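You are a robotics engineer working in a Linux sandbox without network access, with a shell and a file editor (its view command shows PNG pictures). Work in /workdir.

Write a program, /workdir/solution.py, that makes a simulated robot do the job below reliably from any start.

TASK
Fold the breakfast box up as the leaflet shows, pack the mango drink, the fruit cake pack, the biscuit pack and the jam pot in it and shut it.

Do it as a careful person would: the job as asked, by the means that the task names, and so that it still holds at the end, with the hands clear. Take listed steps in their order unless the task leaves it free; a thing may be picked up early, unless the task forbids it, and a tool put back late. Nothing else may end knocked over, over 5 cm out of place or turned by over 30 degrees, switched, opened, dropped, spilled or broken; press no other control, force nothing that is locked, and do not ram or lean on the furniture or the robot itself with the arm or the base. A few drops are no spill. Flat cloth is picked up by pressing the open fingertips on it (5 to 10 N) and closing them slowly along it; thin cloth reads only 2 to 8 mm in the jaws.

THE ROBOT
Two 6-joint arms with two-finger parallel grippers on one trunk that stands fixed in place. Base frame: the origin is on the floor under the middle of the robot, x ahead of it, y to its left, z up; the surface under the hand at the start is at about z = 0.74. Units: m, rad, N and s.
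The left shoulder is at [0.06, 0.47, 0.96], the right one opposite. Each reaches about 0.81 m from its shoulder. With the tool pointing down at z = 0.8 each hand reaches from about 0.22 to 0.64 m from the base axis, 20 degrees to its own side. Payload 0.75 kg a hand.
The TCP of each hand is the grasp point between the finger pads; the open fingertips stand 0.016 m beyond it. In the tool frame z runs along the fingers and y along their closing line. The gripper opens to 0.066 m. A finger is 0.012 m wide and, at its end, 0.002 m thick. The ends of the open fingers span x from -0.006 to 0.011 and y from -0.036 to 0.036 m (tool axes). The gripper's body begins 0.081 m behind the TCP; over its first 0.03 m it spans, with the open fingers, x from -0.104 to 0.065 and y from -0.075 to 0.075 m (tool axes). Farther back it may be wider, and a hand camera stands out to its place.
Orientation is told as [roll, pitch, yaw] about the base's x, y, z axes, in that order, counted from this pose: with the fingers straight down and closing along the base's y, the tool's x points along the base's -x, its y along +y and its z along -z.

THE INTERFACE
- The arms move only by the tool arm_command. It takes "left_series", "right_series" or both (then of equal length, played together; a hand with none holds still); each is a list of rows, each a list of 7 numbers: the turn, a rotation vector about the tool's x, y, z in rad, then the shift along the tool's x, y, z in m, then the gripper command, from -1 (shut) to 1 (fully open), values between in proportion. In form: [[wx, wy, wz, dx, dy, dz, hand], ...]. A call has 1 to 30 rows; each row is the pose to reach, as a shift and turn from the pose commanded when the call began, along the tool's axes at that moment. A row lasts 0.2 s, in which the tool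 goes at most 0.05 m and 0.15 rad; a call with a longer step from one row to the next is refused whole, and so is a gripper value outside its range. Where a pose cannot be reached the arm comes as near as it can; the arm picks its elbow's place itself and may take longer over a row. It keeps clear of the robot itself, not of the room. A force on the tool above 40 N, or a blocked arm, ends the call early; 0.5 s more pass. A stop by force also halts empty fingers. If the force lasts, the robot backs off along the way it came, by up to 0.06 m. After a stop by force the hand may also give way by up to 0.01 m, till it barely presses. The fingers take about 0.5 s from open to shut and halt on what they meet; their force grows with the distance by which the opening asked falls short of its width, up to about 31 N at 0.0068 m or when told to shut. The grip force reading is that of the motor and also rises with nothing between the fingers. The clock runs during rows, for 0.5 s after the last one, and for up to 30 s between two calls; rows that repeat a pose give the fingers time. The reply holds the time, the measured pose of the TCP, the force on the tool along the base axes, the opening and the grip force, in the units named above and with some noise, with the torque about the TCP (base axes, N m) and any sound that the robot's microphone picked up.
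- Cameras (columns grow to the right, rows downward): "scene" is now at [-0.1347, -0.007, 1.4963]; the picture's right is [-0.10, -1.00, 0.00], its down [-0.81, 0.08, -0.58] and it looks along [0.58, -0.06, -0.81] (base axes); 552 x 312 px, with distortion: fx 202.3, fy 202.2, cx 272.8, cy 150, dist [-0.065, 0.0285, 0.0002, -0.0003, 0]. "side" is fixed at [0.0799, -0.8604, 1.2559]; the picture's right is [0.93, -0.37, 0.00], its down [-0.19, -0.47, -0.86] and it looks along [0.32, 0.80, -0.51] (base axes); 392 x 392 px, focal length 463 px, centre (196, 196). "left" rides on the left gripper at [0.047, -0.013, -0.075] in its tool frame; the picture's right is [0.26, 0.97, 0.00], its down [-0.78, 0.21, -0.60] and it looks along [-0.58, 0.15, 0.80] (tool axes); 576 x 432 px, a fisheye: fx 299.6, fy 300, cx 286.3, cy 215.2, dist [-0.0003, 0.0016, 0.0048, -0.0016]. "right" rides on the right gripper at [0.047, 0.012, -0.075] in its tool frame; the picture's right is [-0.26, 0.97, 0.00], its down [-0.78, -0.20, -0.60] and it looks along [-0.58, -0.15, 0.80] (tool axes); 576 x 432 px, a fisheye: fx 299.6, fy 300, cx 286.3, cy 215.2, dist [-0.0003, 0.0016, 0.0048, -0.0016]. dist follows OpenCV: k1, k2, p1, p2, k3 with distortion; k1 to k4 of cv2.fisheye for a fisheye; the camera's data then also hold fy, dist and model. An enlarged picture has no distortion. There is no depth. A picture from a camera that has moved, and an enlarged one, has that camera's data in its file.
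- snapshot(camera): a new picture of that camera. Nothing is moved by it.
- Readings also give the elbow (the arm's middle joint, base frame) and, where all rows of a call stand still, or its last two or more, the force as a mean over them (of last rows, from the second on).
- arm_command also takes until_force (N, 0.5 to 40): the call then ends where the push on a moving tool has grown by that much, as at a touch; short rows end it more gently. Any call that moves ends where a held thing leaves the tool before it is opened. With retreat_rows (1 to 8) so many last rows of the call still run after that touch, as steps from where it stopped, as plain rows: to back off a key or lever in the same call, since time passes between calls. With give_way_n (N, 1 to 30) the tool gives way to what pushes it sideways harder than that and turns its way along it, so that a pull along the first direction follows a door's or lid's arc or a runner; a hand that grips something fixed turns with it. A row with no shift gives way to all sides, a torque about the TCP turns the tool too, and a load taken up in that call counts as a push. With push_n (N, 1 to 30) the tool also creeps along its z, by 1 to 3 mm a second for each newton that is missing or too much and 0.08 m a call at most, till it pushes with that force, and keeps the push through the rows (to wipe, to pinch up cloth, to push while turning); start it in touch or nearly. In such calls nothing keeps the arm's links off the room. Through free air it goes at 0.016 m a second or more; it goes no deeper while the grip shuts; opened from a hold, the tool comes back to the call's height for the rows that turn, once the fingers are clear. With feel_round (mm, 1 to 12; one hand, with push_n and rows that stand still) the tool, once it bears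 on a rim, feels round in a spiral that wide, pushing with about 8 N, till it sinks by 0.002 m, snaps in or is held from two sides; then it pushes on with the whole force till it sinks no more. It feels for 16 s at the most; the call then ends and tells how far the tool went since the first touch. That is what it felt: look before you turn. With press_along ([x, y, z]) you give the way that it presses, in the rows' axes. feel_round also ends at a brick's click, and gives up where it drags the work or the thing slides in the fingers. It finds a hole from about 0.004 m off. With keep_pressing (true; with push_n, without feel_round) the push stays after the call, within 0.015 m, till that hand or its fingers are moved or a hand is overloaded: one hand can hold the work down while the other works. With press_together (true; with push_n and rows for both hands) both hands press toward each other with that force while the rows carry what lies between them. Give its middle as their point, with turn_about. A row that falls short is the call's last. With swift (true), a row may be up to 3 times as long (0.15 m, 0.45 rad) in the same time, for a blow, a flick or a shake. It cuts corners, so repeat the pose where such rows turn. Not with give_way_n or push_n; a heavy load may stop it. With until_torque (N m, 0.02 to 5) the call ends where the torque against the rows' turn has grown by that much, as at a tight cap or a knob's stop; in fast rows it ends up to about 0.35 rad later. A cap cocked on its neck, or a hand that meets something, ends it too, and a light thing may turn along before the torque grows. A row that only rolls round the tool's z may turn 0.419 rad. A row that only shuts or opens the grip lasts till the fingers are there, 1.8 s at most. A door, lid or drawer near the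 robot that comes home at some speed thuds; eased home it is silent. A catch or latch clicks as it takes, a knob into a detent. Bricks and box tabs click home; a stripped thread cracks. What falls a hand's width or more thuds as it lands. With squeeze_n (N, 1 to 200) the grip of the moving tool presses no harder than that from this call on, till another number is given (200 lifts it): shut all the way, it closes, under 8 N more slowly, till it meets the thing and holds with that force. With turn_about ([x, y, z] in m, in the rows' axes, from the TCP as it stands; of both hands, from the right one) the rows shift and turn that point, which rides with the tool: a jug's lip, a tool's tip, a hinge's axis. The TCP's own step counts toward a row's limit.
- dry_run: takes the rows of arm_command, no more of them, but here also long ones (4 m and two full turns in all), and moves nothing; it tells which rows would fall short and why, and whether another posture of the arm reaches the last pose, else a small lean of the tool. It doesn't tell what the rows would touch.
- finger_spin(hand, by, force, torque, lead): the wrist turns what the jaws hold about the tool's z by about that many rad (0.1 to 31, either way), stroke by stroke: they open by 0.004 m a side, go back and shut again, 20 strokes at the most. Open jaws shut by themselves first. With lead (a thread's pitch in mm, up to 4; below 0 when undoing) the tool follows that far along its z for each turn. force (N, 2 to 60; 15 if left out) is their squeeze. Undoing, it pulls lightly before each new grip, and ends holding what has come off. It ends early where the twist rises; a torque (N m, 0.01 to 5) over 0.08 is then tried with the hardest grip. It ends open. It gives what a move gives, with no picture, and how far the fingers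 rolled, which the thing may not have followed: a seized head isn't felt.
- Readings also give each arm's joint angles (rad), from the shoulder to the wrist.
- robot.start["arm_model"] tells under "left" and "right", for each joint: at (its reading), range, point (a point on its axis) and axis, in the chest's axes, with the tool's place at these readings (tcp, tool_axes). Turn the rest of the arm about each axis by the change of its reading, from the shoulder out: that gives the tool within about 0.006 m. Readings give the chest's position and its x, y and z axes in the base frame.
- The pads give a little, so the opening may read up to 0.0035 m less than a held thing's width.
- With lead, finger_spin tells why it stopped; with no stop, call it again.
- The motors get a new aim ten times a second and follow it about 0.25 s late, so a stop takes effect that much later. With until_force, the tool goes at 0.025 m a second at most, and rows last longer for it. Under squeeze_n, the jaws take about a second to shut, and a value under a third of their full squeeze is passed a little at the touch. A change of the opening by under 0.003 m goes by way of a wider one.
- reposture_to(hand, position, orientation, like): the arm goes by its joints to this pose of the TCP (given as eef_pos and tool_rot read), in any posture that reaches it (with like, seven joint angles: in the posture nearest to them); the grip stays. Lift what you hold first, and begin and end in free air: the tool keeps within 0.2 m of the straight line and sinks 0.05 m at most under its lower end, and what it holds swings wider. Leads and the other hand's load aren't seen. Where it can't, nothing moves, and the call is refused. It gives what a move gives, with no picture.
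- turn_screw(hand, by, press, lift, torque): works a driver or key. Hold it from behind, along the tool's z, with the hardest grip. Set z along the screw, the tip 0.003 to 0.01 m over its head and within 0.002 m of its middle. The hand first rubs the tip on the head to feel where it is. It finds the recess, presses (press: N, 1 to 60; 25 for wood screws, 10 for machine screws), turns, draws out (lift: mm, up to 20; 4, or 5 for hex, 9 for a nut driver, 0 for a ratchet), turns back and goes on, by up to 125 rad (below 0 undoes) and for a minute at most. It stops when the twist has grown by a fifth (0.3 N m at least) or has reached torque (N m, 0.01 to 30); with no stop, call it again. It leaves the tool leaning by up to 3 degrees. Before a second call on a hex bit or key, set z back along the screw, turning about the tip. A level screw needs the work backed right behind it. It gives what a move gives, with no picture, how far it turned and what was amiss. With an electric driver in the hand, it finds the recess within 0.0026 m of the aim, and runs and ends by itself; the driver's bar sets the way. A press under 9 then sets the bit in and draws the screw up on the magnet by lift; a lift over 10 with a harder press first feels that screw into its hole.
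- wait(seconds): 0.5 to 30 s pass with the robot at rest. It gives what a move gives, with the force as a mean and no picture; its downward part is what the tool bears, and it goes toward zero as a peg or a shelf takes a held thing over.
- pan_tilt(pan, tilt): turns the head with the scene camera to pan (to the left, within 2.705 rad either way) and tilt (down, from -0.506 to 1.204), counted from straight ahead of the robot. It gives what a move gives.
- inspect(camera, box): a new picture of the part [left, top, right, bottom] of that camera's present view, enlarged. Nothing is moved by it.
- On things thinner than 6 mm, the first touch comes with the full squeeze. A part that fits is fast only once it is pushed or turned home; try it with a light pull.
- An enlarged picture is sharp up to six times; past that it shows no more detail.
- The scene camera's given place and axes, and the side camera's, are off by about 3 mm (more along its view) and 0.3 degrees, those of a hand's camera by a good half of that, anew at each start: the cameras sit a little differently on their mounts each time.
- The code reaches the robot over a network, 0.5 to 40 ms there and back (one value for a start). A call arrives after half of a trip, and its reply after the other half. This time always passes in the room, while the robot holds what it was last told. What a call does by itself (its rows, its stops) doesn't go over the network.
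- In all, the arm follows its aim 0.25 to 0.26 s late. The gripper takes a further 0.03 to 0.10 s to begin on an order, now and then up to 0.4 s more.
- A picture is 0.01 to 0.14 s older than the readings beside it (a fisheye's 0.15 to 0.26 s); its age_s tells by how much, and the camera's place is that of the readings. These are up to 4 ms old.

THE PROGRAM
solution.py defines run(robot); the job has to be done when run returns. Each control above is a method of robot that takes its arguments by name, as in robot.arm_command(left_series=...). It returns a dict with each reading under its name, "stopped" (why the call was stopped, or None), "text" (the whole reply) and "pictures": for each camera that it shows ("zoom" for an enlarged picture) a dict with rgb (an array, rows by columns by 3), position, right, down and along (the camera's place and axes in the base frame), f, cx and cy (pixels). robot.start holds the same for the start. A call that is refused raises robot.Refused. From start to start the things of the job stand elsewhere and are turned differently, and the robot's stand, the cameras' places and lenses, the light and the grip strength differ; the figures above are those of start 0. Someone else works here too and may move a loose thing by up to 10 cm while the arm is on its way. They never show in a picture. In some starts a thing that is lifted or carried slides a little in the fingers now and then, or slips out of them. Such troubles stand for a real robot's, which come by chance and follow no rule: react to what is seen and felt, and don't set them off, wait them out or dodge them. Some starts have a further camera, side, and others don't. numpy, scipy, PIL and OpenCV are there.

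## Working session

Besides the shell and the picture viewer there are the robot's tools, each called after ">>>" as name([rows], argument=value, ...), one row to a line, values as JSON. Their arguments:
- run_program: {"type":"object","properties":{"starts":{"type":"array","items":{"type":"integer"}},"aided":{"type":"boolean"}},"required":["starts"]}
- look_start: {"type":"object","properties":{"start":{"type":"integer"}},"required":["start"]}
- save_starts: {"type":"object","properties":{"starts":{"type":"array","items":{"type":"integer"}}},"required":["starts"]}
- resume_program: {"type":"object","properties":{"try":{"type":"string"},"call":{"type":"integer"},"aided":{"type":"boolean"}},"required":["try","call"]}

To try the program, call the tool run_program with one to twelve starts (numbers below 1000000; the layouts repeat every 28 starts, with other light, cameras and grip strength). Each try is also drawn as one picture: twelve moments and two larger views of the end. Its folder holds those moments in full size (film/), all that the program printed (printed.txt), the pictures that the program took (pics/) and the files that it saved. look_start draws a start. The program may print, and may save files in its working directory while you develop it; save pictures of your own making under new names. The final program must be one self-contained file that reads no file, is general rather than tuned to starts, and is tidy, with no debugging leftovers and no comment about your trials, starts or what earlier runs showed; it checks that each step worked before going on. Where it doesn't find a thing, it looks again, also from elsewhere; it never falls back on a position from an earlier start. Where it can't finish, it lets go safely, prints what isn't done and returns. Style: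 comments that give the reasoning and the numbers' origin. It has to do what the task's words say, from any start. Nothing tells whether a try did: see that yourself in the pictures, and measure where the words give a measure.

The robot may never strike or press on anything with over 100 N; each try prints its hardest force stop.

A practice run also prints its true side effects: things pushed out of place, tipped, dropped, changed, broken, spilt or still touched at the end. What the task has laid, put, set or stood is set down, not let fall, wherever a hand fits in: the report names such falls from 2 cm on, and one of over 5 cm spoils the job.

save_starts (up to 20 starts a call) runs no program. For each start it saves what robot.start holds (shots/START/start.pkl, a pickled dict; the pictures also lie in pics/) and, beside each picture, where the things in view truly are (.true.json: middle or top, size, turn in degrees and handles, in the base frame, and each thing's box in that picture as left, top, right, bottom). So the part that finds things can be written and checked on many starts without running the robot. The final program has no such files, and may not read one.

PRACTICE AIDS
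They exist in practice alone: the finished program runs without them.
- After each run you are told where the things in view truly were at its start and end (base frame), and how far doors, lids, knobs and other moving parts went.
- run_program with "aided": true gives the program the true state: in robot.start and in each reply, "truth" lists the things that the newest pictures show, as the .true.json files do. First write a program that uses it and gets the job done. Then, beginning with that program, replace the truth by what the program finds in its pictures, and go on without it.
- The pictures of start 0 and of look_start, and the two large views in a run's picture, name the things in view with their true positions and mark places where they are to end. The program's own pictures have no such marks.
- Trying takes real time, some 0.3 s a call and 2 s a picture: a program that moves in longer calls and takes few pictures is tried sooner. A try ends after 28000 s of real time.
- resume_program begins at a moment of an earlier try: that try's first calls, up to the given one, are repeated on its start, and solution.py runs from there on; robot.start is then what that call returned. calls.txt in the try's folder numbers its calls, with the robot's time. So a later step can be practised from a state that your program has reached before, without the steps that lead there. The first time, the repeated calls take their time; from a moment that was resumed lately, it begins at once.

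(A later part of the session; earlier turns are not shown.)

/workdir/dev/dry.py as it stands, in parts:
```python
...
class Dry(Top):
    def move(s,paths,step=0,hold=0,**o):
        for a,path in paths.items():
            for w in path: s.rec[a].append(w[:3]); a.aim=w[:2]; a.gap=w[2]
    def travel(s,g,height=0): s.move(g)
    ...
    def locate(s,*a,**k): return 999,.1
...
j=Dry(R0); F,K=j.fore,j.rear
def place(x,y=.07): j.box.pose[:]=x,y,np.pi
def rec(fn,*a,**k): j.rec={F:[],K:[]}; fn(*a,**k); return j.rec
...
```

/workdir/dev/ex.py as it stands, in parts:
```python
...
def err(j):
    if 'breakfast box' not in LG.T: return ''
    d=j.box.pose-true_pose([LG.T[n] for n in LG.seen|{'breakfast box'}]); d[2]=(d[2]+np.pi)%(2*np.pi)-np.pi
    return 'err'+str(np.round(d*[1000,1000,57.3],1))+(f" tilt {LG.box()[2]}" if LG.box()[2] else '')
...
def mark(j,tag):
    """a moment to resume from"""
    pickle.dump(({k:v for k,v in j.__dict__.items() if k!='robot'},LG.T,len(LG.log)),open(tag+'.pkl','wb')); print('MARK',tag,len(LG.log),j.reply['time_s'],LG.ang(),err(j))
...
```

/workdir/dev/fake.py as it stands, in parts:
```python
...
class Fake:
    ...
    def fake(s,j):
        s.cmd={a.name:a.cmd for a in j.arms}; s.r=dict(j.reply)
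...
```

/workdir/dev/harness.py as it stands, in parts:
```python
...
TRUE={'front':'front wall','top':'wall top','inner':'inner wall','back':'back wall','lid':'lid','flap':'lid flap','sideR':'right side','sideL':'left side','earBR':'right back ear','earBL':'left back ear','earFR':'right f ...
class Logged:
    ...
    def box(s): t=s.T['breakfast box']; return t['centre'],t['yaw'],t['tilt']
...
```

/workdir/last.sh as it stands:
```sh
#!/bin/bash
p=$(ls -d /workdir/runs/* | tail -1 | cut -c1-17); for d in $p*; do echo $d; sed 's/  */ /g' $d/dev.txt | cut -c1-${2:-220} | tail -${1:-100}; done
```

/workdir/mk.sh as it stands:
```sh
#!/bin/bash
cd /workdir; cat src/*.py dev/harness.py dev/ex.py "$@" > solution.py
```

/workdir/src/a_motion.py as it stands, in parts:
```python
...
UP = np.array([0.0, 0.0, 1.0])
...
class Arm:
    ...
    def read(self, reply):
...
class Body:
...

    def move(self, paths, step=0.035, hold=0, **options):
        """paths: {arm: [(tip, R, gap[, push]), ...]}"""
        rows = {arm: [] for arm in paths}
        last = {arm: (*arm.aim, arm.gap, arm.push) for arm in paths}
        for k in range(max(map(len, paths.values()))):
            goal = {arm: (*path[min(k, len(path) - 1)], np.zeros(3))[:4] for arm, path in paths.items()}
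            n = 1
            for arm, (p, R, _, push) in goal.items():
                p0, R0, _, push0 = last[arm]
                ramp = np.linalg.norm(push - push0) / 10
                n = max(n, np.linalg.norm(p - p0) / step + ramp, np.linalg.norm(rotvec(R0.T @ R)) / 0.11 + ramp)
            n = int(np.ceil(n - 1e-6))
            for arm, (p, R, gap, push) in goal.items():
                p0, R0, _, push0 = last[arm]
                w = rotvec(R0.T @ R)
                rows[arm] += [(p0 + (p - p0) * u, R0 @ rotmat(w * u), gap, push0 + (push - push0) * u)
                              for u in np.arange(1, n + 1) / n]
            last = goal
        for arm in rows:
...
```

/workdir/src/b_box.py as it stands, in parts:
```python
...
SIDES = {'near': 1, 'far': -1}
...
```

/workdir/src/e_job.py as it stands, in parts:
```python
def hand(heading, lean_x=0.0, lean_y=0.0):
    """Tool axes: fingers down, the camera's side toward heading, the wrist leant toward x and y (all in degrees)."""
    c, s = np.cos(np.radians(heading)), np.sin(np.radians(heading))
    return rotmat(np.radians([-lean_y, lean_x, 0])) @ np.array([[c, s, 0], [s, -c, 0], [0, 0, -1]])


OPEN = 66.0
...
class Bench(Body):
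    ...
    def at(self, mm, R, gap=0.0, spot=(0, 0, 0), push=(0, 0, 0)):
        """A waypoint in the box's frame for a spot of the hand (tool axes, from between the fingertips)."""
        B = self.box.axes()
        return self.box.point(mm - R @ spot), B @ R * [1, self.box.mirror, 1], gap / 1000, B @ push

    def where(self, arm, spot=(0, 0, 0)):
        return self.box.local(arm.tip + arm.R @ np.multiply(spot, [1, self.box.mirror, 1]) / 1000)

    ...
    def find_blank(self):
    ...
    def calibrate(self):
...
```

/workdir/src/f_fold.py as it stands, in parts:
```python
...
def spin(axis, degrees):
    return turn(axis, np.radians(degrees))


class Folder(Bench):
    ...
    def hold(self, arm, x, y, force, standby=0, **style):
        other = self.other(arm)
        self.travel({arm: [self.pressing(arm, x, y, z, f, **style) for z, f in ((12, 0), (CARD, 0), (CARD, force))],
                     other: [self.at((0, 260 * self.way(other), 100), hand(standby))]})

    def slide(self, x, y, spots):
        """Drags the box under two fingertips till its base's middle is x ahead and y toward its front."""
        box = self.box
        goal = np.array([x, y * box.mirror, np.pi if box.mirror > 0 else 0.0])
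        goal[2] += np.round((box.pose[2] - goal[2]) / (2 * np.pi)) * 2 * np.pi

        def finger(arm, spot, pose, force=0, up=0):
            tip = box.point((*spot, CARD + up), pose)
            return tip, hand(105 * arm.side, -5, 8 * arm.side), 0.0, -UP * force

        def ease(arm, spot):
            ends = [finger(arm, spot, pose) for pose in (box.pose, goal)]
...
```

>>> run_program(starts=[7,6], aided=true)

```text
start 7: the program ran to its end; ended at 209 s after 98 calls; force stops 0; side effects: hk box is still touched; picture: runs/024_start7/film.png
truly, at the start (base frame, m): breakfast box middle [0.462, 0.07, 0.741], turned -175.0 degrees; mango drink middle [0.319, 0.318, 0.756], turned 78.0 degrees; breakfast box inside top [0.462, 0.068, 0.743], turned -175.0 degrees; fruit cake pack middle [0.329, 0.442, 0.756], turned -48.0 degrees; biscuit pack middle [0.327, -0.371, 0.753], turned -134.0 degrees; jam pot middle [0.445, -0.479, 0.757], turned 174.0 degrees; breakfast box inner wall middle [0.446, 0.244, 0.741], turned to -0.0 degrees (shut 90.0, open 0.0); breakfast box wall top middle [0.448, 0.215, 0.741], turned to -0.0 degrees (shut 90.0, open 0.0); breakfast box front wall middle [0.451, 0.187, 0.741], turned to -0.0 degrees (shut 90.0, open 0.0); breakfast box right lid wing middle [0.373, -0.172, 0.741], turned to 0.0 degrees (shut 90.0, open 0.0); breakfast box right back ear middle [0.352, -0.058, 0.741], turned to 0.0 degrees (shut 90.0, open 0.0); breakfast box right front ear middle [0.329, 0.175, 0.741], turned to -0.0 degrees (shut 90.0, open 0.0); breakfast box left front ear middle [0.572, 0.198, 0.741], turned to -0.0 degrees (shut 90.0, open 0.0); breakfast box lid middle [0.484, -0.158, 0.741], turned to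 0.0 degrees (shut 90.0, open 0.0); breakfast box back wall middle [0.473, -0.047, 0.741], turned to -0.0 degrees (shut 90.0, open 0.0); breakfast box right side middle [0.341, 0.058, 0.741], turned to 0.0 degrees (shut 90.0, open 0.0)
truly, at the end (base frame, m): breakfast box middle [0.429, 0.031, 0.741], turned 179.0 degrees; mango drink middle [0.307, 0.327, 0.756], turned 61.0 degrees; breakfast box inside top [0.429, 0.029, 0.743], turned 179.0 degrees; fruit cake pack middle [0.329, 0.442, 0.756], turned -48.0 degrees; biscuit pack middle [0.327, -0.371, 0.753], turned -134.0 degrees; jam pot middle [0.445, -0.479, 0.757], turned 174.0 degrees; breakfast box back wall middle [0.428, -0.087, 0.741], turned to 0.1 degrees (shut 90.0, open 0.0); breakfast box left side middle [0.552, 0.029, 0.742], turned to 0.1 degrees (shut 90.0, open 0.0); breakfast box left back ear middle [0.55, -0.088, 0.742], turned to 0.2 degrees (shut 90.0, open 0.0); breakfast box inner wall middle [0.431, 0.205, 0.742], turned to 0.1 degrees (shut 90.0, open 0.0); breakfast box right side middle [0.307, 0.032, 0.742], turned to 0.2 degrees (shut 90.0, open 0.0); breakfast box right back ear middle [0.306, -0.085, 0.742], turned to 0.3 degrees (shut 90.0, open 0.0); breakfast box wall top middle [0.431, 0.177, 0.742], turned to -0.1 degrees (shut 90.0, open 0.0); breakfast box lid middle [0.427, -0.199, 0.741], turned to -0.1 degrees (shut 90.0, open 0.0); breakfast box front wall middle [0.431, 0.148, 0.742], turned to 0.2 degrees (shut 90.0, open 0.0); breakfast box left lid wing middle [0.539, -0.203, 0.742], turned to 0.1 degrees (shut 90.0, open 0.0)
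truly, parts that move: breakfast box inner wall turns from 90 (shut) to 0 (open) degrees: -0 at the start, -0 to 0.1 on the way, 0.1 at the end; breakfast box wall top turns from 90 (shut) to 0 (open) degrees: -0 at the start, -0.1 to -0 on the way, -0.1 at the end; breakfast box front wall turns from 90 (shut) to 0 (open) degrees: -0 at the start, -0 to 0.4 on the way, 0.2 at the end; breakfast box right lid wing turns from 90 (shut) to 0 (open) degrees: 0 at the start, 0 to 0.1 on the way, 0.1 at the end; breakfast box right back ear turns from 90 (shut) to 0 (open) degrees: 0 at the start, 0 to 0.3 on the way, 0.3 at the end; breakfast box right front ear turns from 90 (shut) to 0 (open) degrees: -0 at the start, -0 to -0 on the way, 0 at the end; breakfast box left front ear turns from 90 (shut) to 0 (open) degrees: -0 at the start, -0 to -0 on the way, 0 at the end; breakfast box lid turns from 90 (shut) to 0 (open) degrees: 0 at the start, -0.2 to 0 on the way, -0.1 at the end

start 6: the program ran to its end; ended at 98 s after 53 calls; force stops 0; side effects: hk box is still touched; picture: runs/024_start6/film.png
truly, at the start (base frame, m): breakfast box middle [0.406, -0.122, 0.741], turned -11.0 degrees; mango drink middle [0.368, 0.458, 0.756], turned 133.0 degrees; breakfast box inside top [0.406, -0.121, 0.743], turned -11.0 degrees; fruit cake pack middle [0.505, 0.325, 0.756], turned -128.0 degrees; biscuit pack middle [0.3, -0.43, 0.753], turned -105.0 degrees; jam pot middle [0.389, -0.409, 0.757], turned -98.0 degrees; breakfast box left back ear middle [0.309, 0.016, 0.741], turned to 0.0 degrees (shut 90.0, open 0.0); breakfast box front wall middle [0.383, -0.237, 0.741], turned to -0.0 degrees (shut 90.0, open 0.0); breakfast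 box left lid wing middle [0.342, 0.128, 0.741], turned to 0.0 degrees (shut 90.0, open 0.0); breakfast box wall top middle [0.377, -0.266, 0.741], turned to -0.0 degrees (shut 90.0, open 0.0); breakfast box back wall middle [0.429, -0.008, 0.741], turned to -0.0 degrees (shut 90.0, open 0.0); breakfast box inner wall middle [0.371, -0.294, 0.741], turned to -0.0 degrees (shut 90.0, open 0.0); breakfast box lid middle [0.451, 0.102, 0.741], turned to 0.0 degrees (shut 90.0, open 0.0); breakfast box left front ear middle [0.263, -0.214, 0.741], turned to -0.0 degrees (shut 90.0, open 0.0); breakfast box left side middle [0.286, -0.098, 0.741], turned to 0.0 degrees (shut 90.0, open 0.0); breakfast box right front ear middle [0.502, -0.262, 0.741], turned to -0.0 degrees (shut 90.0, open 0.0)
truly, at the end (base frame, m): breakfast box middle [0.373, -0.065, 0.741], turned -1.0 degrees; mango drink middle [0.368, 0.458, 0.756], turned 133.0 degrees; breakfast box inside top [0.373, -0.063, 0.743], turned -1.0 degrees; fruit cake pack middle [0.505, 0.325, 0.756], turned -128.0 degrees; biscuit pack middle [0.3, -0.43, 0.753], turned -105.0 degrees; jam pot middle [0.389, -0.409, 0.757], turned -98.0 degrees; breakfast box front wall middle [0.371, -0.182, 0.742], turned to 0.2 degrees (shut 90.0, open 0.0); breakfast box wall top middle [0.37, -0.211, 0.742], turned to -0.1 degrees (shut 90.0, open 0.0); breakfast box right back ear middle [0.496, 0.05, 0.749], turned to 0.1 degrees (shut 90.0, open 0.0); breakfast box inner wall middle [0.37, -0.24, 0.742], turned to 0.1 degrees (shut 90.0, open 0.0); breakfast box right front ear middle [0.492, -0.185, 0.749], turned to 0.0 degrees (shut 90.0, open 0.0); breakfast box right side middle [0.494, -0.067, 0.749], turned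 to 16.5 degrees (shut 90.0, open 0.0); breakfast box right lid wing middle [0.489, 0.166, 0.742], turned to 0.1 degrees (shut 90.0, open 0.0); breakfast box left front ear middle [0.249, -0.18, 0.742], turned to 0.0 degrees (shut 90.0, open 0.0); breakfast box back wall middle [0.375, 0.052, 0.741], turned to 0.0 degrees (shut 90.0, open 0.0); breakfast box left side middle [0.251, -0.063, 0.742], turned to 0.2 degrees (shut 90.0, open 0.0)
truly, parts that move: breakfast box left back ear turns from 90 (shut) to 0 (open) degrees: 0 at the start, 0 to 0.1 on the way, 0.1 at the end; breakfast box front wall turns from 90 (shut) to 0 (open) degrees: -0 at the start, -0 to 0.4 on the way, 0.2 at the end; breakfast box left lid wing turns from 90 (shut) to 0 (open) degrees: 0 at the start, 0 to 0.1 on the way, 0.1 at the end; breakfast box wall top turns from 90 (shut) to 0 (open) degrees: -0 at the start, -0.1 to -0 on the way, -0.1 at the end; breakfast box back wall turns from 90 (shut) to 0 (open) degrees: -0 at the start, -0 to 0.3 on the way, 0 at the end; breakfast box inner wall turns from 90 (shut) to 0 (open) degrees: -0 at the start, -0 to 0.1 on the way, 0.1 at the end; breakfast box lid turns from 90 (shut) to 0 (open) degrees: 0 at the start, -0.3 to 0 on the way, -0 at the end; breakfast box left front ear turns from 90 (shut) to 0 (open) degrees: -0 at the start, -0 to -0 on the way, 0 at the end
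```

```bash
cd /workdir && ./last.sh 45 150
```

```text
/workdir/runs/024_start6
calibrated 1634 0.14
MARK cal 21 21.4 err[ 2.8 -4.1 -0.4]
missing [-27. 47. 12.] missing [-2. -5. -0.] MARK sfar 27 35.9 err[ 3.4 -4.1 -0.6]
down 33 49.3 r [-152.5 -59.5 0.2] F [ 8. -4. 7.] 65.5 err[ 3. -4.5 -0.4]
in 34 51.0 r [-144.6 -62.9 1.7] F [-13. 2. -4.] 66.1 sideR=1.3 err[ 4.7 -3.7 0.2]
pitch 35 52.3 r [-143.2 -64.2 6. ] F [-17. 6. -5.] 66.1 sideR=6.8 err[ 5.5 -3. 0.5]
lean 36 54.0 r [-143.1 -64.9 5.9] F [ 1. -4. -0.] 66.1 sideR=6.3 err[ 6.1 -3. 0.8]
arc 37 57.6 r [-129.7 -66.8 33.5] F [-16. 3. -3.] 66.1 sideR=40.8 err[ 7.7 -2.2 1.4]
up 38 59.9 r [-98.7 -59.1 42.5] F [-7. 5. -2.] 65.8 sideR=16.5 err[ 7.7 -2.2 1.4]
over 40 68.2 r [-63.7 -61. 27.5] F [-4. 4. -3.] 65.8 sideR=16.5 err[ 7.7 -2.2 1.5]
MARK far 41 70.1 sideR=16.5 err[ 7.5 -2.2 1.3]
side seen at 68 sideR=16.5
far front ear 47 85.5 r [-91.9 -56.5 39.5] F [ 4. -3. 1.] 0.0 sideR=16.5 err[ 3.6 -4.4 -0.5]
side seen at 36 sideR=16.5
experiment:818 fold_ear:742 move:148 Error Failed('the left hand cannot reach [0.5247 0.0387 0.7363] [0.6735 1.1244 0.7671 0.2091 1.0451 0.0771]')
/workdir/runs/024_start7
calibrated 1740 0.16
MARK cal 21 21.3 err[4.9 1.7 0.1]
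missing [-85. 8. -6.] missing [-13. 2. -0.] missing [-0. -0. 0.] MARK sfar 32 42.1 err[5.1 1.8 0.2]
down 38 55.7 l [-153.6 -61.5 -0.1] F [ 3. -2. 6.] 65.6 err[6.1 1.9 0.2]
in 39 57.5 l [-145.5 -63.1 2.8] F [-17. 6. -5.] 66.0 sideL=3.3 err[ 6.7 1.7 -0. ]
pitch 40 58.8 l [-141.5 -62.5 6.5] F [-7. 5. -3.] 66.0 err[ 7.5 1.4 -0.3]
lean 41 60.6 l [-134.9 -56.9 6.2] F [ 8. -4. 3.] 66.0 err[ 7.5 1.4 -0.3]
arc 42 64.2 l [-119.8 -57.4 31. ] F [-11. 4. -3.] 66.0 err[ 7.5 1.4 -0.3]
up 43 66.5 l [-98.7 -59.4 43.5] F [-7. 5. -3.] 66.0 err[ 7.5 1.4 -0.3]
over 45 74.8 l [-64.3 -61.4 28. ] F [-4. 3. -2.] 66.0 err[ 7.5 1.4 -0.3]
MARK far 46 76.6 err[ 7.5 1.4 -0.3]
side seen at 83 
far front ear 52 92.1 l [-80.7 -55.9 36.4] F [ 4. -4. 0.] 0.0 err[4.8 2.8 0.2]
side seen at 83 
far back ear 60 114.4 r [-79.8 57.7 35.9] F [5. 5. 1.] 0.0 err[4.9 4.3 0.4]
MARK efar 61 116.3 err[4.9 4.5 0.3]
missing [ 63. -35. -0.] missing [1. 2. 0.] MARK snear 67 128.6 err[5. 1.9 0.1]
down 73 142.6 l [153.9 -61.8 0.4] F [-1. 1. 12.] 66.0 err[4.5 0.2 0.1]
in 74 144.4 l [146.4 -60.2 0.5] F [10. -3. -3.] 66.0 err[4.3 0.3 0.1]
pitch 75 145.7 l [144.8 -59.9 5.3] F [10. -9. 1.] 66.0 sideR=6.2 err[3.1 0.7 0.5]
lean 76 147.5 l [134.4 -60.8 10.3] F [-3. 7. -3.] 66.0 err[3.1 0.7 0.5]
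arc 77 151.1 l [120.4 -61.3 37.7] F [ 1. 0. -4.] 66.0 err[3.1 0.7 0.5]
up 78 153.5 l [ 97.5 -60.8 42.2] F [ 5. -6. 1.] 66.0 err[3.1 0.7 0.5]
over 80 161.8 l [ 66.6 -61.2 31. ] F [ 4. -4. 2.] 66.0 err[3.1 0.7 0.5]
MARK near 81 163.5 err[3.1 0.7 0.5]
side seen at 80 
near front ear 86 177.1 l [ 79.6 -55.7 36.4] F [ 3. -4. 1.] 0.0 err[5.3 1.7 0.1]
side seen at 80 
near back ear 94 199.2 r [81.9 54.8 36.1] F [3. 4. 1.] 0.0 err[3.6 2.7 0.2]
MARK enear 95 201.2 err[3.6 2.7 0.2]
MARK front 98 208.6 err[5.2 2.2 0. ]
```

```bash
cd /workdir
sed -i 's/def move(self, paths, step=0.035, hold=0, \*\*options)/def move(self, paths, step=0.035, swing=0.11, hold=0, **options)/; s|np.linalg.norm(rotvec(R0.T @ R)) / 0.11 + ramp|np.linalg.norm(rotvec(R0.T @ R)) / swing + ramp|' src/a_motion.py
cat > dev/e11.py <<'E'
def trial(j,side,y,along,heading,push,swing,lean0=7,lift=6,merge=True):
    s=SIDES[side]; arm=j.fore; edge=np.array([146.5*s,y,0.]); inward=-s*X; upright=hand(heading)
    key='side'+'LR'[(s>0)==(j.box.mirror>0)]
    corner=upright.T@(5*along-33*inward); low=upright.T@(-5*along-33*inward)
    def axes(lean,pitch,yaw): return spin(np.cross(along,inward),yaw)@spin(np.cross(inward,UP),lean)@spin(np.cross(along,UP),pitch)@upright
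    def walk(depth,z,lean=lean0,pitch=-3,yaw=12,force=push,down=0,t=0,spot=corner):
        return j.at(edge+depth*inward+z*UP+t*along,axes(lean,pitch,yaw),OPEN,spot,inward*force-UP*down)
    out=[]
    def note(spot=corner):
        p=j.where(arm,spot)-edge; out.append(f"{p@inward:.1f},{p@along:.0f},{p[2]:.1f}:{LG.T.get('breakfast box '+TRUE[key],{}).get('now')}")
    j.travel({arm:[walk(-7.5,30,force=0)]*2},height=30); j.locate(arm)
    j.move({arm:[walk(-7.5,z,force=0) for z in (8,3)]+[walk(-7.5,0,force=0,down=3)]})
    j.move({arm:[walk(1,0,force=1,down=4),walk(1,0,down=3),walk(1,0,down=2)]},step=.005); note()
    j.move({arm:[walk(1,lift*.55,pitch=8),walk(1,lift,pitch=20)]},swing=swing); note()
    j.move({arm:[walk(1,lift,12 if merge else lean0,20,-4),walk(1,lift,22,20,-8)]},swing=swing); note()
    j.move({arm:[walk(3,1,22,10,-8,7,0,-3,low),walk(4,0,22,5,-8,7,0,20,low)]},step=.004,swing=swing); note(low)
    j.move({arm:[walk(-8,4,22,5,-8,0,0,20,low)]},step=.01)
    print(side,push,swing,lean0,lift,'|',*out,err(j))
def experiment(robot):
    j=Folder(robot); j.find_blank(); j.calibrate(); mark(j,'cal')
    for side,x,y in (('far',.378,.08),('near',.44,.04)):
        s=SIDES[side]
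        for k,(push,swing,lean0,lift) in enumerate(((8,.04,7,6),(11,.04,7,6),(11,.11,7,6),(11,.04,14,6),(11,.04,7,4.5),(8,.04,14,4.5),(14,.04,7,6))):
            if k==0: j.slide(x,y,(-175,-117,-60,117,180,240,300,335)); print(); j.hold(j.rear,-15,35,26,-60*s)
            try: trial(j,side,-62 if s<0 else -45,-s*Y,-90*s,push,swing,lean0,lift)
            except Failed as e: print(e)
E
./mk.sh dev/e11.py; for s in 7 6; do CL=8 python3 dev/fake.py $s; done
```

```text
7 | sim time | 211.7 | lines | 18 | the left hand cannot reach [0.492  0.1321 0.7539] [0.5217 1.1206 0.7394 0.3617 1.4956 2.1966] | the left hand cannot reach [0.492  0.1321 0.7539] [0.5217 1.1206 0.7394 0.3617 1.4956 2.1966] | the left hand cannot reach [0.492  0.1321 0.7539] [0.5217 1.1206 0.7394 0.3617 1.4956 2.1966] | the left hand cannot reach [0.5005 0.1521 0.7772] [0.5806 1.1223 0.6168 0.1036 1.6368 1.9679] | the left hand cannot reach [0.492  0.1321 0.7539] [0.5217 1.1206 0.7394 0.3617 1.4956 2.1966] | the left hand cannot reach [0.5005 0.1521 0.7772] [0.5806 1.1223 0.6168 0.1036 1.6368 1.9679] | the left hand cannot reach [0.492  0.1321 0.7539] [0.5217 1.1206 0.7394 0.3617 1.4956 2.1966]
    travel:547<hold:634< table -3 rbracket
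    trial:826< hands 1 lbracket/rrail
    trial:828< plate 3 lrail
6 | sim time | 211.1 | lines | 18 | the right hand cannot reach [ 0.492  -0.1321  0.7539] [0.5217 1.1206 0.7394 0.3617 1.4956 2.1966] | the right hand cannot reach [ 0.492  -0.1321  0.7539] [0.5217 1.1206 0.7394 0.3617 1.4956 2.1966] | the right hand cannot reach [ 0.492  -0.1321  0.7539] [0.5217 1.1206 0.7394 0.3617 1.4956 2.1966] | the right hand cannot reach [ 0.5005 -0.1521  0.7772] [0.5806 1.1223 0.6168 0.1036 1.6368 1.9679] | the right hand cannot reach [ 0.492  -0.1321  0.7539] [0.5217 1.1206 0.7394 0.3617 1.4956 2.1966] | the right hand cannot reach [ 0.5005 -0.1521  0.7772] [0.5806 1.1223 0.6168 0.1036 1.6368 1.9679] | the right hand cannot reach [ 0.492  -0.1321  0.7539] [0.5217 1.1206 0.7394 0.3617 1.4956 2.1966]
    travel:547<hold:634< table -3 lbracket
    trial:826< hands 1 rbracket/lrail
    trial:828< plate 3 rrail
```

```bash
cd /workdir && python3 - <<'E'
s=open('src/f_fold.py').read()
s=s.replace("def slide(self, x, y, spots)","def slide(self, x, y, turned, spots)").replace("np.pi if box.mirror > 0 else 0.0])","np.radians(90 + (90 + turned) * box.mirror)])")
open('src/f_fold.py','w').write(s)
E
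sed -i 's/def place(x,y=.07): j.box.pose\[:\]=x,y,np.pi/def place(x,y=.07,t=0): j.box.pose[:]=x,y,np.pi+np.radians(t)/' dev/dry.py
sed -i "s/for side,x,y in (('far',.378,.08),('near',.44,.04))/for side,x,y,t in (('far',.378,.062,13),('near',.445,.04,0))/; s/j.slide(x,y,(/j.slide(x,y,t,(/; s/-62 if s<0 else -45/-65 if s<0 else -55/; s/-15,35,26/-15,38,26/" dev/e11.py;  ./mk.sh dev/e11.py; for s in 7 6; do CL=8 python3 dev/fake.py $s | cut -c1-300; done
```

```text
7 | sim time | 255.5 | lines | 18
    travel:547<hold:634< table -3 rbracket
    trial:826< hands 6 lbracket/rrail
    trial:828< plate 8 lrail
6 | sim time | 254.5 | lines | 18
    travel:547<hold:634< table -3 lbracket
    trial:826< hands 6 rbracket/lrail
    trial:828< plate 8 rrail
```

>>> run_program(starts=[7,6,20], aided=true)

```text
start 7: the program ran to its end; ended at 295 s after 179 calls; force stops 0; side effects: hk box is still touched; picture: runs/025_start7/film.png
truly, at the start (base frame, m): breakfast box middle [0.462, 0.07, 0.741], turned -175.0 degrees; mango drink middle [0.319, 0.318, 0.756], turned 78.0 degrees; breakfast box inside top [0.462, 0.068, 0.743], turned -175.0 degrees; fruit cake pack middle [0.329, 0.442, 0.756], turned -48.0 degrees; biscuit pack middle [0.327, -0.371, 0.753], turned -134.0 degrees; jam pot middle [0.445, -0.479, 0.757], turned 174.0 degrees; breakfast box inner wall middle [0.446, 0.244, 0.741], turned to -0.0 degrees (shut 90.0, open 0.0); breakfast box wall top middle [0.448, 0.215, 0.741], turned to -0.0 degrees (shut 90.0, open 0.0); breakfast box front wall middle [0.451, 0.187, 0.741], turned to -0.0 degrees (shut 90.0, open 0.0); breakfast box right lid wing middle [0.373, -0.172, 0.741], turned to 0.0 degrees (shut 90.0,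 open 0.0); breakfast box right back ear middle [0.352, -0.058, 0.741], turned to 0.0 degrees (shut 90.0, open 0.0); breakfast box right front ear middle [0.329, 0.175, 0.741], turned to -0.0 degrees (shut 90.0, open 0.0); breakfast box left front ear middle [0.572, 0.198, 0.741], turned to -0.0 degrees (shut 90.0, open 0.0); breakfast box lid middle [0.484, -0.158, 0.741], turned to 0.0 degrees (shut 90.0, open 0.0); breakfast box back wall middle [0.473, -0.047, 0.741], turned to -0.0 degrees (shut 90.0, open 0.0); breakfast box right side middle [0.341, 0.058, 0.741], turned to 0.0 degrees (shut 90.0, open 0.0)
truly, at the end (base frame, m): breakfast box middle [0.45, 0.036, 0.741], turned 177.0 degrees; mango drink middle [0.319, 0.318, 0.756], turned 78.0 degrees; breakfast box inside top [0.45, 0.034, 0.743], turned 177.0 degrees; fruit cake pack middle [0.329, 0.442, 0.756], turned -48.0 degrees; biscuit pack middle [0.327, -0.371, 0.753], turned -134.0 degrees; jam pot middle [0.445, -0.479, 0.757], turned 174.0 degrees; breakfast box right front ear middle [0.334, 0.159, 0.742], turned to 0.2 degrees (shut 90.0, open 0.0); breakfast box back wall middle [0.445, -0.081, 0.742], turned to 0.2 degrees (shut 90.0, open 0.0); breakfast box right side middle [0.328, 0.041, 0.742], turned to 1.2 degrees (shut 90.0, open 0.0); breakfast box left side middle [0.572, 0.03, 0.742], turned to 0.1 degrees (shut 90.0, open 0.0); breakfast box left back ear middle [0.567, -0.086, 0.742], turned to 0.1 degrees (shut 90.0, open 0.0); breakfast box front wall middle [0.456, 0.153, 0.742], turned to 0.2 degrees (shut 90.0, open 0.0); breakfast box wall top middle [0.457, 0.182, 0.742], turned to -0.0 degrees (shut 90.0, open 0.0); breakfast box right back ear middle [0.323, -0.075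, 0.742], turned to 0.1 degrees (shut 90.0, open 0.0); breakfast box inner wall middle [0.458, 0.21, 0.742], turned to 0.0 degrees (shut 90.0, open 0.0); breakfast box lid middle [0.44, -0.193, 0.742], turned to -0.2 degrees (shut 90.0, open 0.0)
truly, parts that move: breakfast box inner wall turns from 90 (shut) to 0 (open) degrees: -0 at the start, -0 to 0.1 on the way, 0 at the end; breakfast box wall top turns from 90 (shut) to 0 (open) degrees: -0 at the start, -0.1 to 0.3 on the way, -0 at the end; breakfast box front wall turns from 90 (shut) to 0 (open) degrees: -0 at the start, -0 to 0.3 on the way, 0.2 at the end; breakfast box right lid wing turns from 90 (shut) to 0 (open) degrees: 0 at the start, 0 to 0 on the way, 0 at the end; breakfast box right back ear turns from 90 (shut) to 0 (open) degrees: 0 at the start, 0 to 0.2 on the way, 0.1 at the end; breakfast box right front ear turns from 90 (shut) to 0 (open) degrees: -0 at the start, -0 to 0.2 on the way, 0.2 at the end; breakfast box left front ear turns from 90 (shut) to 0 (open) degrees: -0 at the start, -0 to -0 on the way, 0 at the end; breakfast box lid turns from 90 (shut) to 0 (open) degrees: 0 at the start, -0.3 to 0 on the way, -0.2 at the end

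start 6: the program ran to its end; ended at 283 s after 174 calls; force stops 0; side effects: hk box is still touched; picture: runs/025_start6/film.png
truly, at the start (base frame, m): breakfast box middle [0.406, -0.122, 0.741], turned -11.0 degrees; mango drink middle [0.368, 0.458, 0.756], turned 133.0 degrees; breakfast box inside top [0.406, -0.121, 0.743], turned -11.0 degrees; fruit cake pack middle [0.505, 0.325, 0.756], turned -128.0 degrees; biscuit pack middle [0.3, -0.43, 0.753], turned -105.0 degrees; jam pot middle [0.389, -0.409, 0.757], turned -98.0 degrees; breakfast box left back ear middle [0.309, 0.016, 0.741], turned to 0.0 degrees (shut 90.0, open 0.0); breakfast box front wall middle [0.383, -0.237, 0.741], turned to -0.0 degrees (shut 90.0, open 0.0); breakfast box left lid wing middle [0.342, 0.128, 0.741], turned to 0.0 degrees (shut 90.0, open 0.0); breakfast box wall top middle [0.377, -0.266, 0.741], turned to -0.0 degrees (shut 90.0, open 0.0); breakfast box back wall middle [0.429, -0.008, 0.741], turned to -0.0 degrees (shut 90.0, open 0.0); breakfast box inner wall middle [0.371, -0.294, 0.741], turned to -0.0 degrees (shut 90.0, open 0.0); breakfast box lid middle [0.451, 0.102, 0.741], turned to 0.0 degrees (shut 90.0, open 0.0); breakfast box left front ear middle [0.263, -0.214, 0.741], turned to -0.0 degrees (shut 90.0, open 0.0); breakfast box left side middle [0.286, -0.098, 0.741], turned to 0.0 degrees (shut 90.0, open 0.0); breakfast box right front ear middle [0.502, -0.262, 0.741], turned to -0.0 degrees (shut 90.0, open 0.0)
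truly, at the end (base frame, m): breakfast box middle [0.452, -0.037, 0.741], turned 4.0 degrees; mango drink middle [0.368, 0.458, 0.756], turned 133.0 degrees; breakfast box inside top [0.452, -0.035, 0.743], turned 4.0 degrees; fruit cake pack middle [0.505, 0.375, 0.756], turned -150.0 degrees; biscuit pack middle [0.3, -0.43, 0.753], turned -105.0 degrees; jam pot middle [0.389, -0.409, 0.757], turned -98.0 degrees; breakfast box left front ear middle [0.339, -0.163, 0.742], turned to 0.0 degrees (shut 90.0, open 0.0); breakfast box back wall middle [0.444, 0.08, 0.742], turned to 0.2 degrees (shut 90.0, open 0.0); breakfast box left side middle [0.33, -0.046, 0.742], turned to 1.3 degrees (shut 90.0, open 0.0); breakfast box right side middle [0.574, -0.028, 0.742], turned to 1.0 degrees (shut 90.0, open 0.0); breakfast box right back ear middle [0.565, 0.088, 0.742], turned to 0.1 degrees (shut 90.0, open 0.0); breakfast box front wall middle [0.461, -0.154, 0.742], turned to 0.2 degrees (shut 90.0, open 0.0); breakfast box wall top middle [0.463, -0.183, 0.742], turned to -0.0 degrees (shut 90.0, open 0.0); breakfast box left back ear middle [0.322, 0.071, 0.742], turned to 0.2 degrees (shut 90.0, open 0.0); breakfast box inner wall middle [0.465, -0.211, 0.742], turned to 0.0 degrees (shut 90.0, open 0.0); breakfast box lid middle [0.436, 0.192, 0.742], turned to -0.2 degrees (shut 90.0, open 0.0)
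truly, parts that move: breakfast box left back ear turns from 90 (shut) to 0 (open) degrees: 0 at the start, 0 to 0.2 on the way, 0.2 at the end; breakfast box front wall turns from 90 (shut) to 0 (open) degrees: -0 at the start, -0.1 to 0.3 on the way, 0.2 at the end; breakfast box left lid wing turns from 90 (shut) to 0 (open) degrees: 0 at the start, 0 to 0 on the way, 0 at the end; breakfast box wall top turns from 90 (shut) to 0 (open) degrees: -0 at the start, -0.1 to 0.5 on the way, -0 at the end; breakfast box back wall turns from 90 (shut) to 0 (open) degrees: -0 at the start, -0 to 0.3 on the way, 0.2 at the end; breakfast box inner wall turns from 90 (shut) to 0 (open) degrees: -0 at the start, -0 to 0.1 on the way, 0 at the end; breakfast box lid turns from 90 (shut) to 0 (open) degrees: 0 at the start, -0.3 to 0 on the way, -0.2 at the end; breakfast box left front ear turns from 90 (shut) to 0 (open) degrees: -0 at the start, -0 to -0 on the way, 0 at the end

start 20: the program ran to its end; ended at 287 s after 173 calls; force stops 0; side effects: hk box is still touched; picture: runs/025_start20/film.png
truly, at the start (base frame, m): breakfast box middle [0.436, 0.033, 0.741], turned -175.0 degrees; mango drink middle [0.348, 0.32, 0.756], turned -20.0 degrees; breakfast box inside top [0.437, 0.031, 0.743], turned -175.0 degrees; fruit cake pack middle [0.458, 0.301, 0.756], turned 39.0 degrees; biscuit pack middle [0.368, -0.412, 0.753], turned -47.0 degrees; jam pot middle [0.588, -0.349, 0.757], turned -81.0 degrees; breakfast box right front ear middle [0.305, 0.14, 0.741], turned to -0.0 degrees (shut 90.0, open 0.0); breakfast box front wall middle [0.427, 0.15, 0.741], turned to -0.0 degrees (shut 90.0, open 0.0); breakfast box wall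 top middle [0.424, 0.179, 0.741], turned to -0.0 degrees (shut 90.0, open 0.0); breakfast box right side middle [0.315, 0.023, 0.741], turned to 0.0 degrees (shut 90.0, open 0.0); breakfast box inner wall middle [0.422, 0.207, 0.741], turned to -0.0 degrees (shut 90.0, open 0.0); breakfast box right back ear middle [0.325, -0.093, 0.741], turned to 0.0 degrees (shut 90.0, open 0.0); breakfast box right lid wing middle [0.344, -0.208, 0.741], turned to 0.0 degrees (shut 90.0, open 0.0); breakfast box back wall middle [0.446, -0.084, 0.741], turned to -0.0 degrees (shut 90.0, open 0.0); breakfast box lid middle [0.455, -0.195, 0.741], turned to 0.0 degrees (shut 90.0, open 0.0); breakfast box left front ear middle [0.548, 0.16, 0.741], turned to -0.0 degrees (shut 90.0, open 0.0)
truly, at the end (base frame, m): breakfast box middle [0.45, 0.038, 0.741], turned 179.0 degrees; mango drink middle [0.348, 0.32, 0.756], turned -20.0 degrees; breakfast box inside top [0.45, 0.036, 0.743], turned 179.0 degrees; fruit cake pack middle [0.453, 0.315, 0.756], turned 22.0 degrees; biscuit pack middle [0.368, -0.412, 0.753], turned -47.0 degrees; jam pot middle [0.588, -0.349, 0.757], turned -81.0 degrees; breakfast box right front ear middle [0.331, 0.158, 0.742], turned to 0.0 degrees (shut 90.0, open 0.0); breakfast box back wall middle [0.447, -0.079, 0.741], turned to 0.2 degrees (shut 90.0, open 0.0); breakfast box right side middle [0.328, 0.041, 0.742], turned to 1.0 degrees (shut 90.0, open 0.0); breakfast box left side middle [0.572, 0.035, 0.742], turned to 1.0 degrees (shut 90.0, open 0.0); breakfast box left back ear middle [0.569, -0.082, 0.742], turned to 0.1 degrees (shut 90.0, open 0.0); breakfast box front wall middle [0.453, 0.155, 0.742], turned to 0.1 degrees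 (shut 90.0, open 0.0); breakfast box wall top middle [0.454, 0.184, 0.742], turned to -0.1 degrees (shut 90.0, open 0.0); breakfast box right back ear middle [0.325, -0.076, 0.742], turned to 0.2 degrees (shut 90.0, open 0.0); breakfast box inner wall middle [0.454, 0.212, 0.742], turned to 0.0 degrees (shut 90.0, open 0.0); breakfast box lid middle [0.445, -0.191, 0.742], turned to -0.2 degrees (shut 90.0, open 0.0)
truly, parts that move: breakfast box right front ear turns from 90 (shut) to 0 (open) degrees: -0 at the start, -0 to -0 on the way, 0 at the end; breakfast box front wall turns from 90 (shut) to 0 (open) degrees: -0 at the start, -0 to 0.3 on the way, 0.1 at the end; breakfast box wall top turns from 90 (shut) to 0 (open) degrees: -0 at the start, -0.1 to 0.3 on the way, -0.1 at the end; breakfast box right side turns from 90 (shut) to 0 (open) degrees: 0 at the start, 0 to 8.2 on the way, 1 at the end; breakfast box inner wall turns from 90 (shut) to 0 (open) degrees: -0 at the start, -0 to 0.1 on the way, 0 at the end; breakfast box right back ear turns from 90 (shut) to 0 (open) degrees: 0 at the start, 0 to 0.2 on the way, 0.2 at the end; breakfast box right lid wing turns from 90 (shut) to 0 (open) degrees: 0 at the start, 0 to 0 on the way, 0 at the end; breakfast box back wall turns from 90 (shut) to 0 (open) degrees: -0 at the start, -0 to 0.3 on the way, 0.2 at the end
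```

```bash
cd /workdir && ./last.sh 45 130 | grep -v 'MARK\|calibrated'
```

```text
/workdir/runs/025_start20
missing [-58. 29. 8.] missing [-12. -5. 2.] missing [-3. -0. 1.] 
the left hand cannot reach [0.4972 0.1239 0.7568] [0.5296 1.1358 0.6907 0.3573 1.5044 2.4798]
far 11 0.04 7 6 | 1.1,-2,0.7:1.6 4.1,-4,5.1:7.3 4.1,-5,3.9:5.7 4.4,13,-0.2:2.6 err[ 3.7 -0.7 -1.5]
far 11 0.11 7 6 | 0.5,-2,0.0:2.0 3.3,-4,5.6:9.1 3.4,-5,4.4:7.5 3.5,12,-0.2:3.1 err[ 2.5 -0.3 -1.2]
far 11 0.04 14 6 | 1.1,-2,1.0:2.6 3.2,-3,6.3:9.8 3.8,-5,5.1:8.0 3.8,12,-0.3:3.0 err[ 3. -0.8 -1.3]
far 11 0.04 7 4.5 | 0.6,-1,0.5:2.6 3.0,-3,4.6:8.0 3.0,-4,3.2:6.3 3.8,12,-0.1:3.2 err[ 2.9 -0.6 -1.1]
far 8 0.04 14 4.5 | -0.5,-1,1.2:3.0 1.0,-1,5.7:8.9 0.8,-2,5.3:8.3 1.7,11,0.2:4.3 err[ 1.3 -0. -0.6]
far 14 0.04 7 6 | 0.8,-2,0.3:2.5 4.2,-4,5.6:9.3 5.0,-6,4.3:7.6 4.4,13,-0.3:2.8 err[ 3.8 0.2 -1.7]
missing [ 78. -26. -19.] missing [ 6. 12. -0.] missing [ 1. -0. -0.] 
near 8 0.04 7 6 | 0.5,2,-0.9:0.1 0.9,1,4.3:6.7 10.7,-1,10.4:1.3 12.5,18,3.4:1.0 err[-0.7 0.9 -0.1]
near 11 0.04 7 6 | 0.7,1,-1.0:0.8 1.5,1,4.4:7.8 1.2,0,3.9:7.0 3.3,12,2.0:5.2 err[-2.4 0.8 0.4]
near 11 0.11 7 6 | 0.7,1,-0.7:0.8 1.5,1,4.0:7.4 1.1,0,3.5:6.3 2.6,13,1.8:5.1 err[-1.7 0.4 -0. ]
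near 11 0.04 14 6 | 0.2,1,-0.5:0.8 1.2,1,5.2:8.2 0.7,1,2.9:5.7 2.4,12,1.7:5.6 err[-1.6 1.1 0.1]
near 11 0.04 7 4.5 | 0.6,2,-0.7:0.9 1.3,1,3.0:6.3 0.9,0,2.8:6.1 2.7,12,1.4:5.6 err[-1.8 1.2 0.1]
near 8 0.04 14 4.5 | 0.2,1,-0.5:0.9 1.1,1,3.0:5.9 0.1,-0,2.9:5.7 2.3,12,1.3:5.7 err[-1.2 0.3 0. ]
near 14 0.04 7 6 | 0.7,1,-0.8:0.9 2.1,1,4.5:8.1 1.8,0,3.6:7.1 3.4,12,1.6:4.9 err[-2.5 1.5 -0. ]
/workdir/runs/025_start6
missing [-30. 65. -1.] missing [-6. 2. -1.] missing [-0. 0. -0.] 
far 8 0.04 7 6 | 0.8,-3,1.4:0.1 2.7,-4,5.7:5.8 1.9,-4,4.7:4.7 2.6,13,1.5:2.1 err[ 5.2 -4.5 0.2]
far 11 0.04 7 6 | 1.5,-4,1.4:1.4 3.7,-5,4.4:5.8 4.3,-6,4.9:6.1 4.0,13,1.5:2.3 err[ 6.1 -4.9 0.5]
far 11 0.11 7 6 | 0.5,-3,1.2:1.4 3.7,-6,4.5:6.1 3.8,-6,4.7:5.9 3.3,13,1.4:2.3 err[ 5.4 -4.9 0.6]
far 11 0.04 14 6 | -0.3,-2,1.5:1.4 2.6,-5,4.9:6.3 2.8,-5,4.5:5.9 2.5,12,1.5:2.5 err[ 4.7 -4.9 0.7]
far 11 0.04 7 4.5 | 0.5,-2,1.3:1.4 3.5,-4,4.4:5.9 3.6,-5,4.5:6.1 3.5,12,1.5:2.2 err[ 5.7 -4.7 0.6]
far 8 0.04 14 4.5 | -0.3,-2,2.0:2.0 1.3,-3,4.7:6.0 0.9,-3,4.6:5.9 1.1,13,1.7:3.0 err[ 3.8 -4.4 -0.1]
far 14 0.04 7 6 | 0.5,-3,1.2:1.3 3.6,-6,4.4:5.9 4.2,-7,4.5:6.1 3.7,13,1.6:2.6 err[ 5.7 -3.9 0.9]
missing [82. 25. 19.] missing [-0. -9. -0.] missing [1. 2. 0.] 
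near 8 0.04 7 6 | -0.7,-0,1.0:0.2 0.0,-0,4.5:4.7 -0.5,-1,5.0:5.1 3.9,14,1.7:4.9 err[ 1.6 -2.9 -1.4]
near 11 0.04 7 6 | -0.4,0,0.8:1.3 0.9,0,4.2:5.9 0.8,-0,4.8:6.2 3.0,15,1.7:5.0 err[ 1.3 -3.8 -1. ]
near 11 0.11 7 6 | -0.4,1,1.1:1.3 0.3,0,4.5:6.0 0.0,0,4.8:6.2 2.8,13,1.7:5.3 err[ 2. -3.4 -0.9]
near 11 0.04 14 6 | -0.7,1,1.2:1.2 0.4,1,4.6:5.9 -0.0,0,4.9:6.1 3.0,13,1.7:5.9 err[ 2. -3.6 -1. ]
near 11 0.04 7 4.5 | -0.6,1,1.1:1.2 0.5,0,4.3:5.8 0.2,-0,5.0:6.2 2.8,13,1.7:5.8 err[ 2.2 -3.7 -0.9]
near 8 0.04 14 4.5 | -0.8,0,1.4:1.2 -0.2,-0,4.9:5.9 -1.0,-1,4.8:6.0 2.3,12,1.8:5.8 err[ 2.7 -3.3 -0.9]
near 14 0.04 7 6 | -0.2,-1,1.4:1.3 2.4,-0,4.4:5.9 2.4,-1,5.0:6.4 4.3,14,1.9:4.7 err[ 0.5 -5.3 -1.1]
/workdir/runs/025_start7
missing [-89. -10. 7.] missing [-21. -5. 4.] missing [-12. -3. 2.] missing [-1. -0. 1.] 
far 8 0.04 7 6 | 1.0,-2,0.4:0.6 2.5,-4,5.7:7.1 2.6,-4,3.8:5.3 3.3,14,0.5:2.7 err[ 7.3 2. -0.6]
far 11 0.04 7 6 | 2.0,-3,0.3:1.7 4.6,-5,4.2:7.2 4.8,-5,3.1:6.0 4.5,15,0.3:2.3 err[ 8.4 2.5 -1. ]
far 11 0.11 7 6 | 1.5,-3,0.1:1.5 4.1,-5,4.4:7.5 4.1,-5,3.5:6.1 4.0,14,0.4:2.3 err[ 8.2 1.9 -0.9]
far 11 0.04 14 6 | 1.1,-2,0.7:1.7 4.3,-4,5.1:8.3 4.1,-5,3.1:6.0 4.0,13,0.3:2.6 err[ 8. 1.8 -0.8]
far 11 0.04 7 4.5 | 1.9,-4,0.3:1.6 3.4,-5,3.5:6.6 3.6,-5,3.3:6.1 3.7,14,0.3:2.7 err[ 7.9 1.8 -0.7]
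far 8 0.04 14 4.5 | 1.0,-1,0.6:1.8 2.1,-2,4.7:7.4 2.1,-2,3.5:5.9 2.8,13,0.4:3.2 err[ 6.6 2.8 -0.1]
far 14 0.04 7 6 | 1.9,-3,0.5:1.8 4.6,-6,4.8:7.9 5.1,-6,3.2:6.1 4.8,15,0.3:2.5 err[ 8.6 1.5 -1.2]
missing [ 78. -27. -18.] missing [11. 9. -1.] missing [-1. 0. -0.] 
near 8 0.04 7 6 | -0.4,1,0.3:0.2 0.3,0,4.3:5.3 -0.5,-0,4.8:5.7 3.7,14,1.5:5.9 err[ 3. -0.8 0.9]
near 11 0.04 7 6 | 0.1,1,0.4:1.1 1.1,1,4.6:6.7 1.3,-0,4.3:7.0 3.8,14,1.8:6.1 err[ 2.5 -0.1 0.6]
near 11 0.11 7 6 | -0.2,1,0.5:1.0 0.7,1,4.3:6.5 0.8,-0,4.3:6.2 3.6,15,1.9:5.9 err[ 3. -0. 0.7]
near 11 0.04 14 6 | -0.1,1,0.7:1.0 0.5,1,4.1:6.1 0.7,1,4.2:6.1 3.2,14,1.1:6.5 err[ 3.6 -0.3 0.4]
near 11 0.04 7 4.5 | -0.2,1,0.2:1.1 0.8,0,3.6:5.9 0.5,0,4.1:6.3 3.0,14,1.1:6.6 err[ 3.3 -0.1 0.4]
near 8 0.04 14 4.5 | -0.1,1,0.8:1.0 0.4,1,4.0:5.7 -0.3,1,4.0:5.9 3.0,14,1.1:6.9 err[ 3.9 -0.7 0.3]
near 14 0.04 7 6 | 0.3,1,0.4:1.1 2.3,0,4.9:7.1 2.5,0,4.2:6.3 4.6,14,1.9:5.6 err[2. 1.3 0.7]
```

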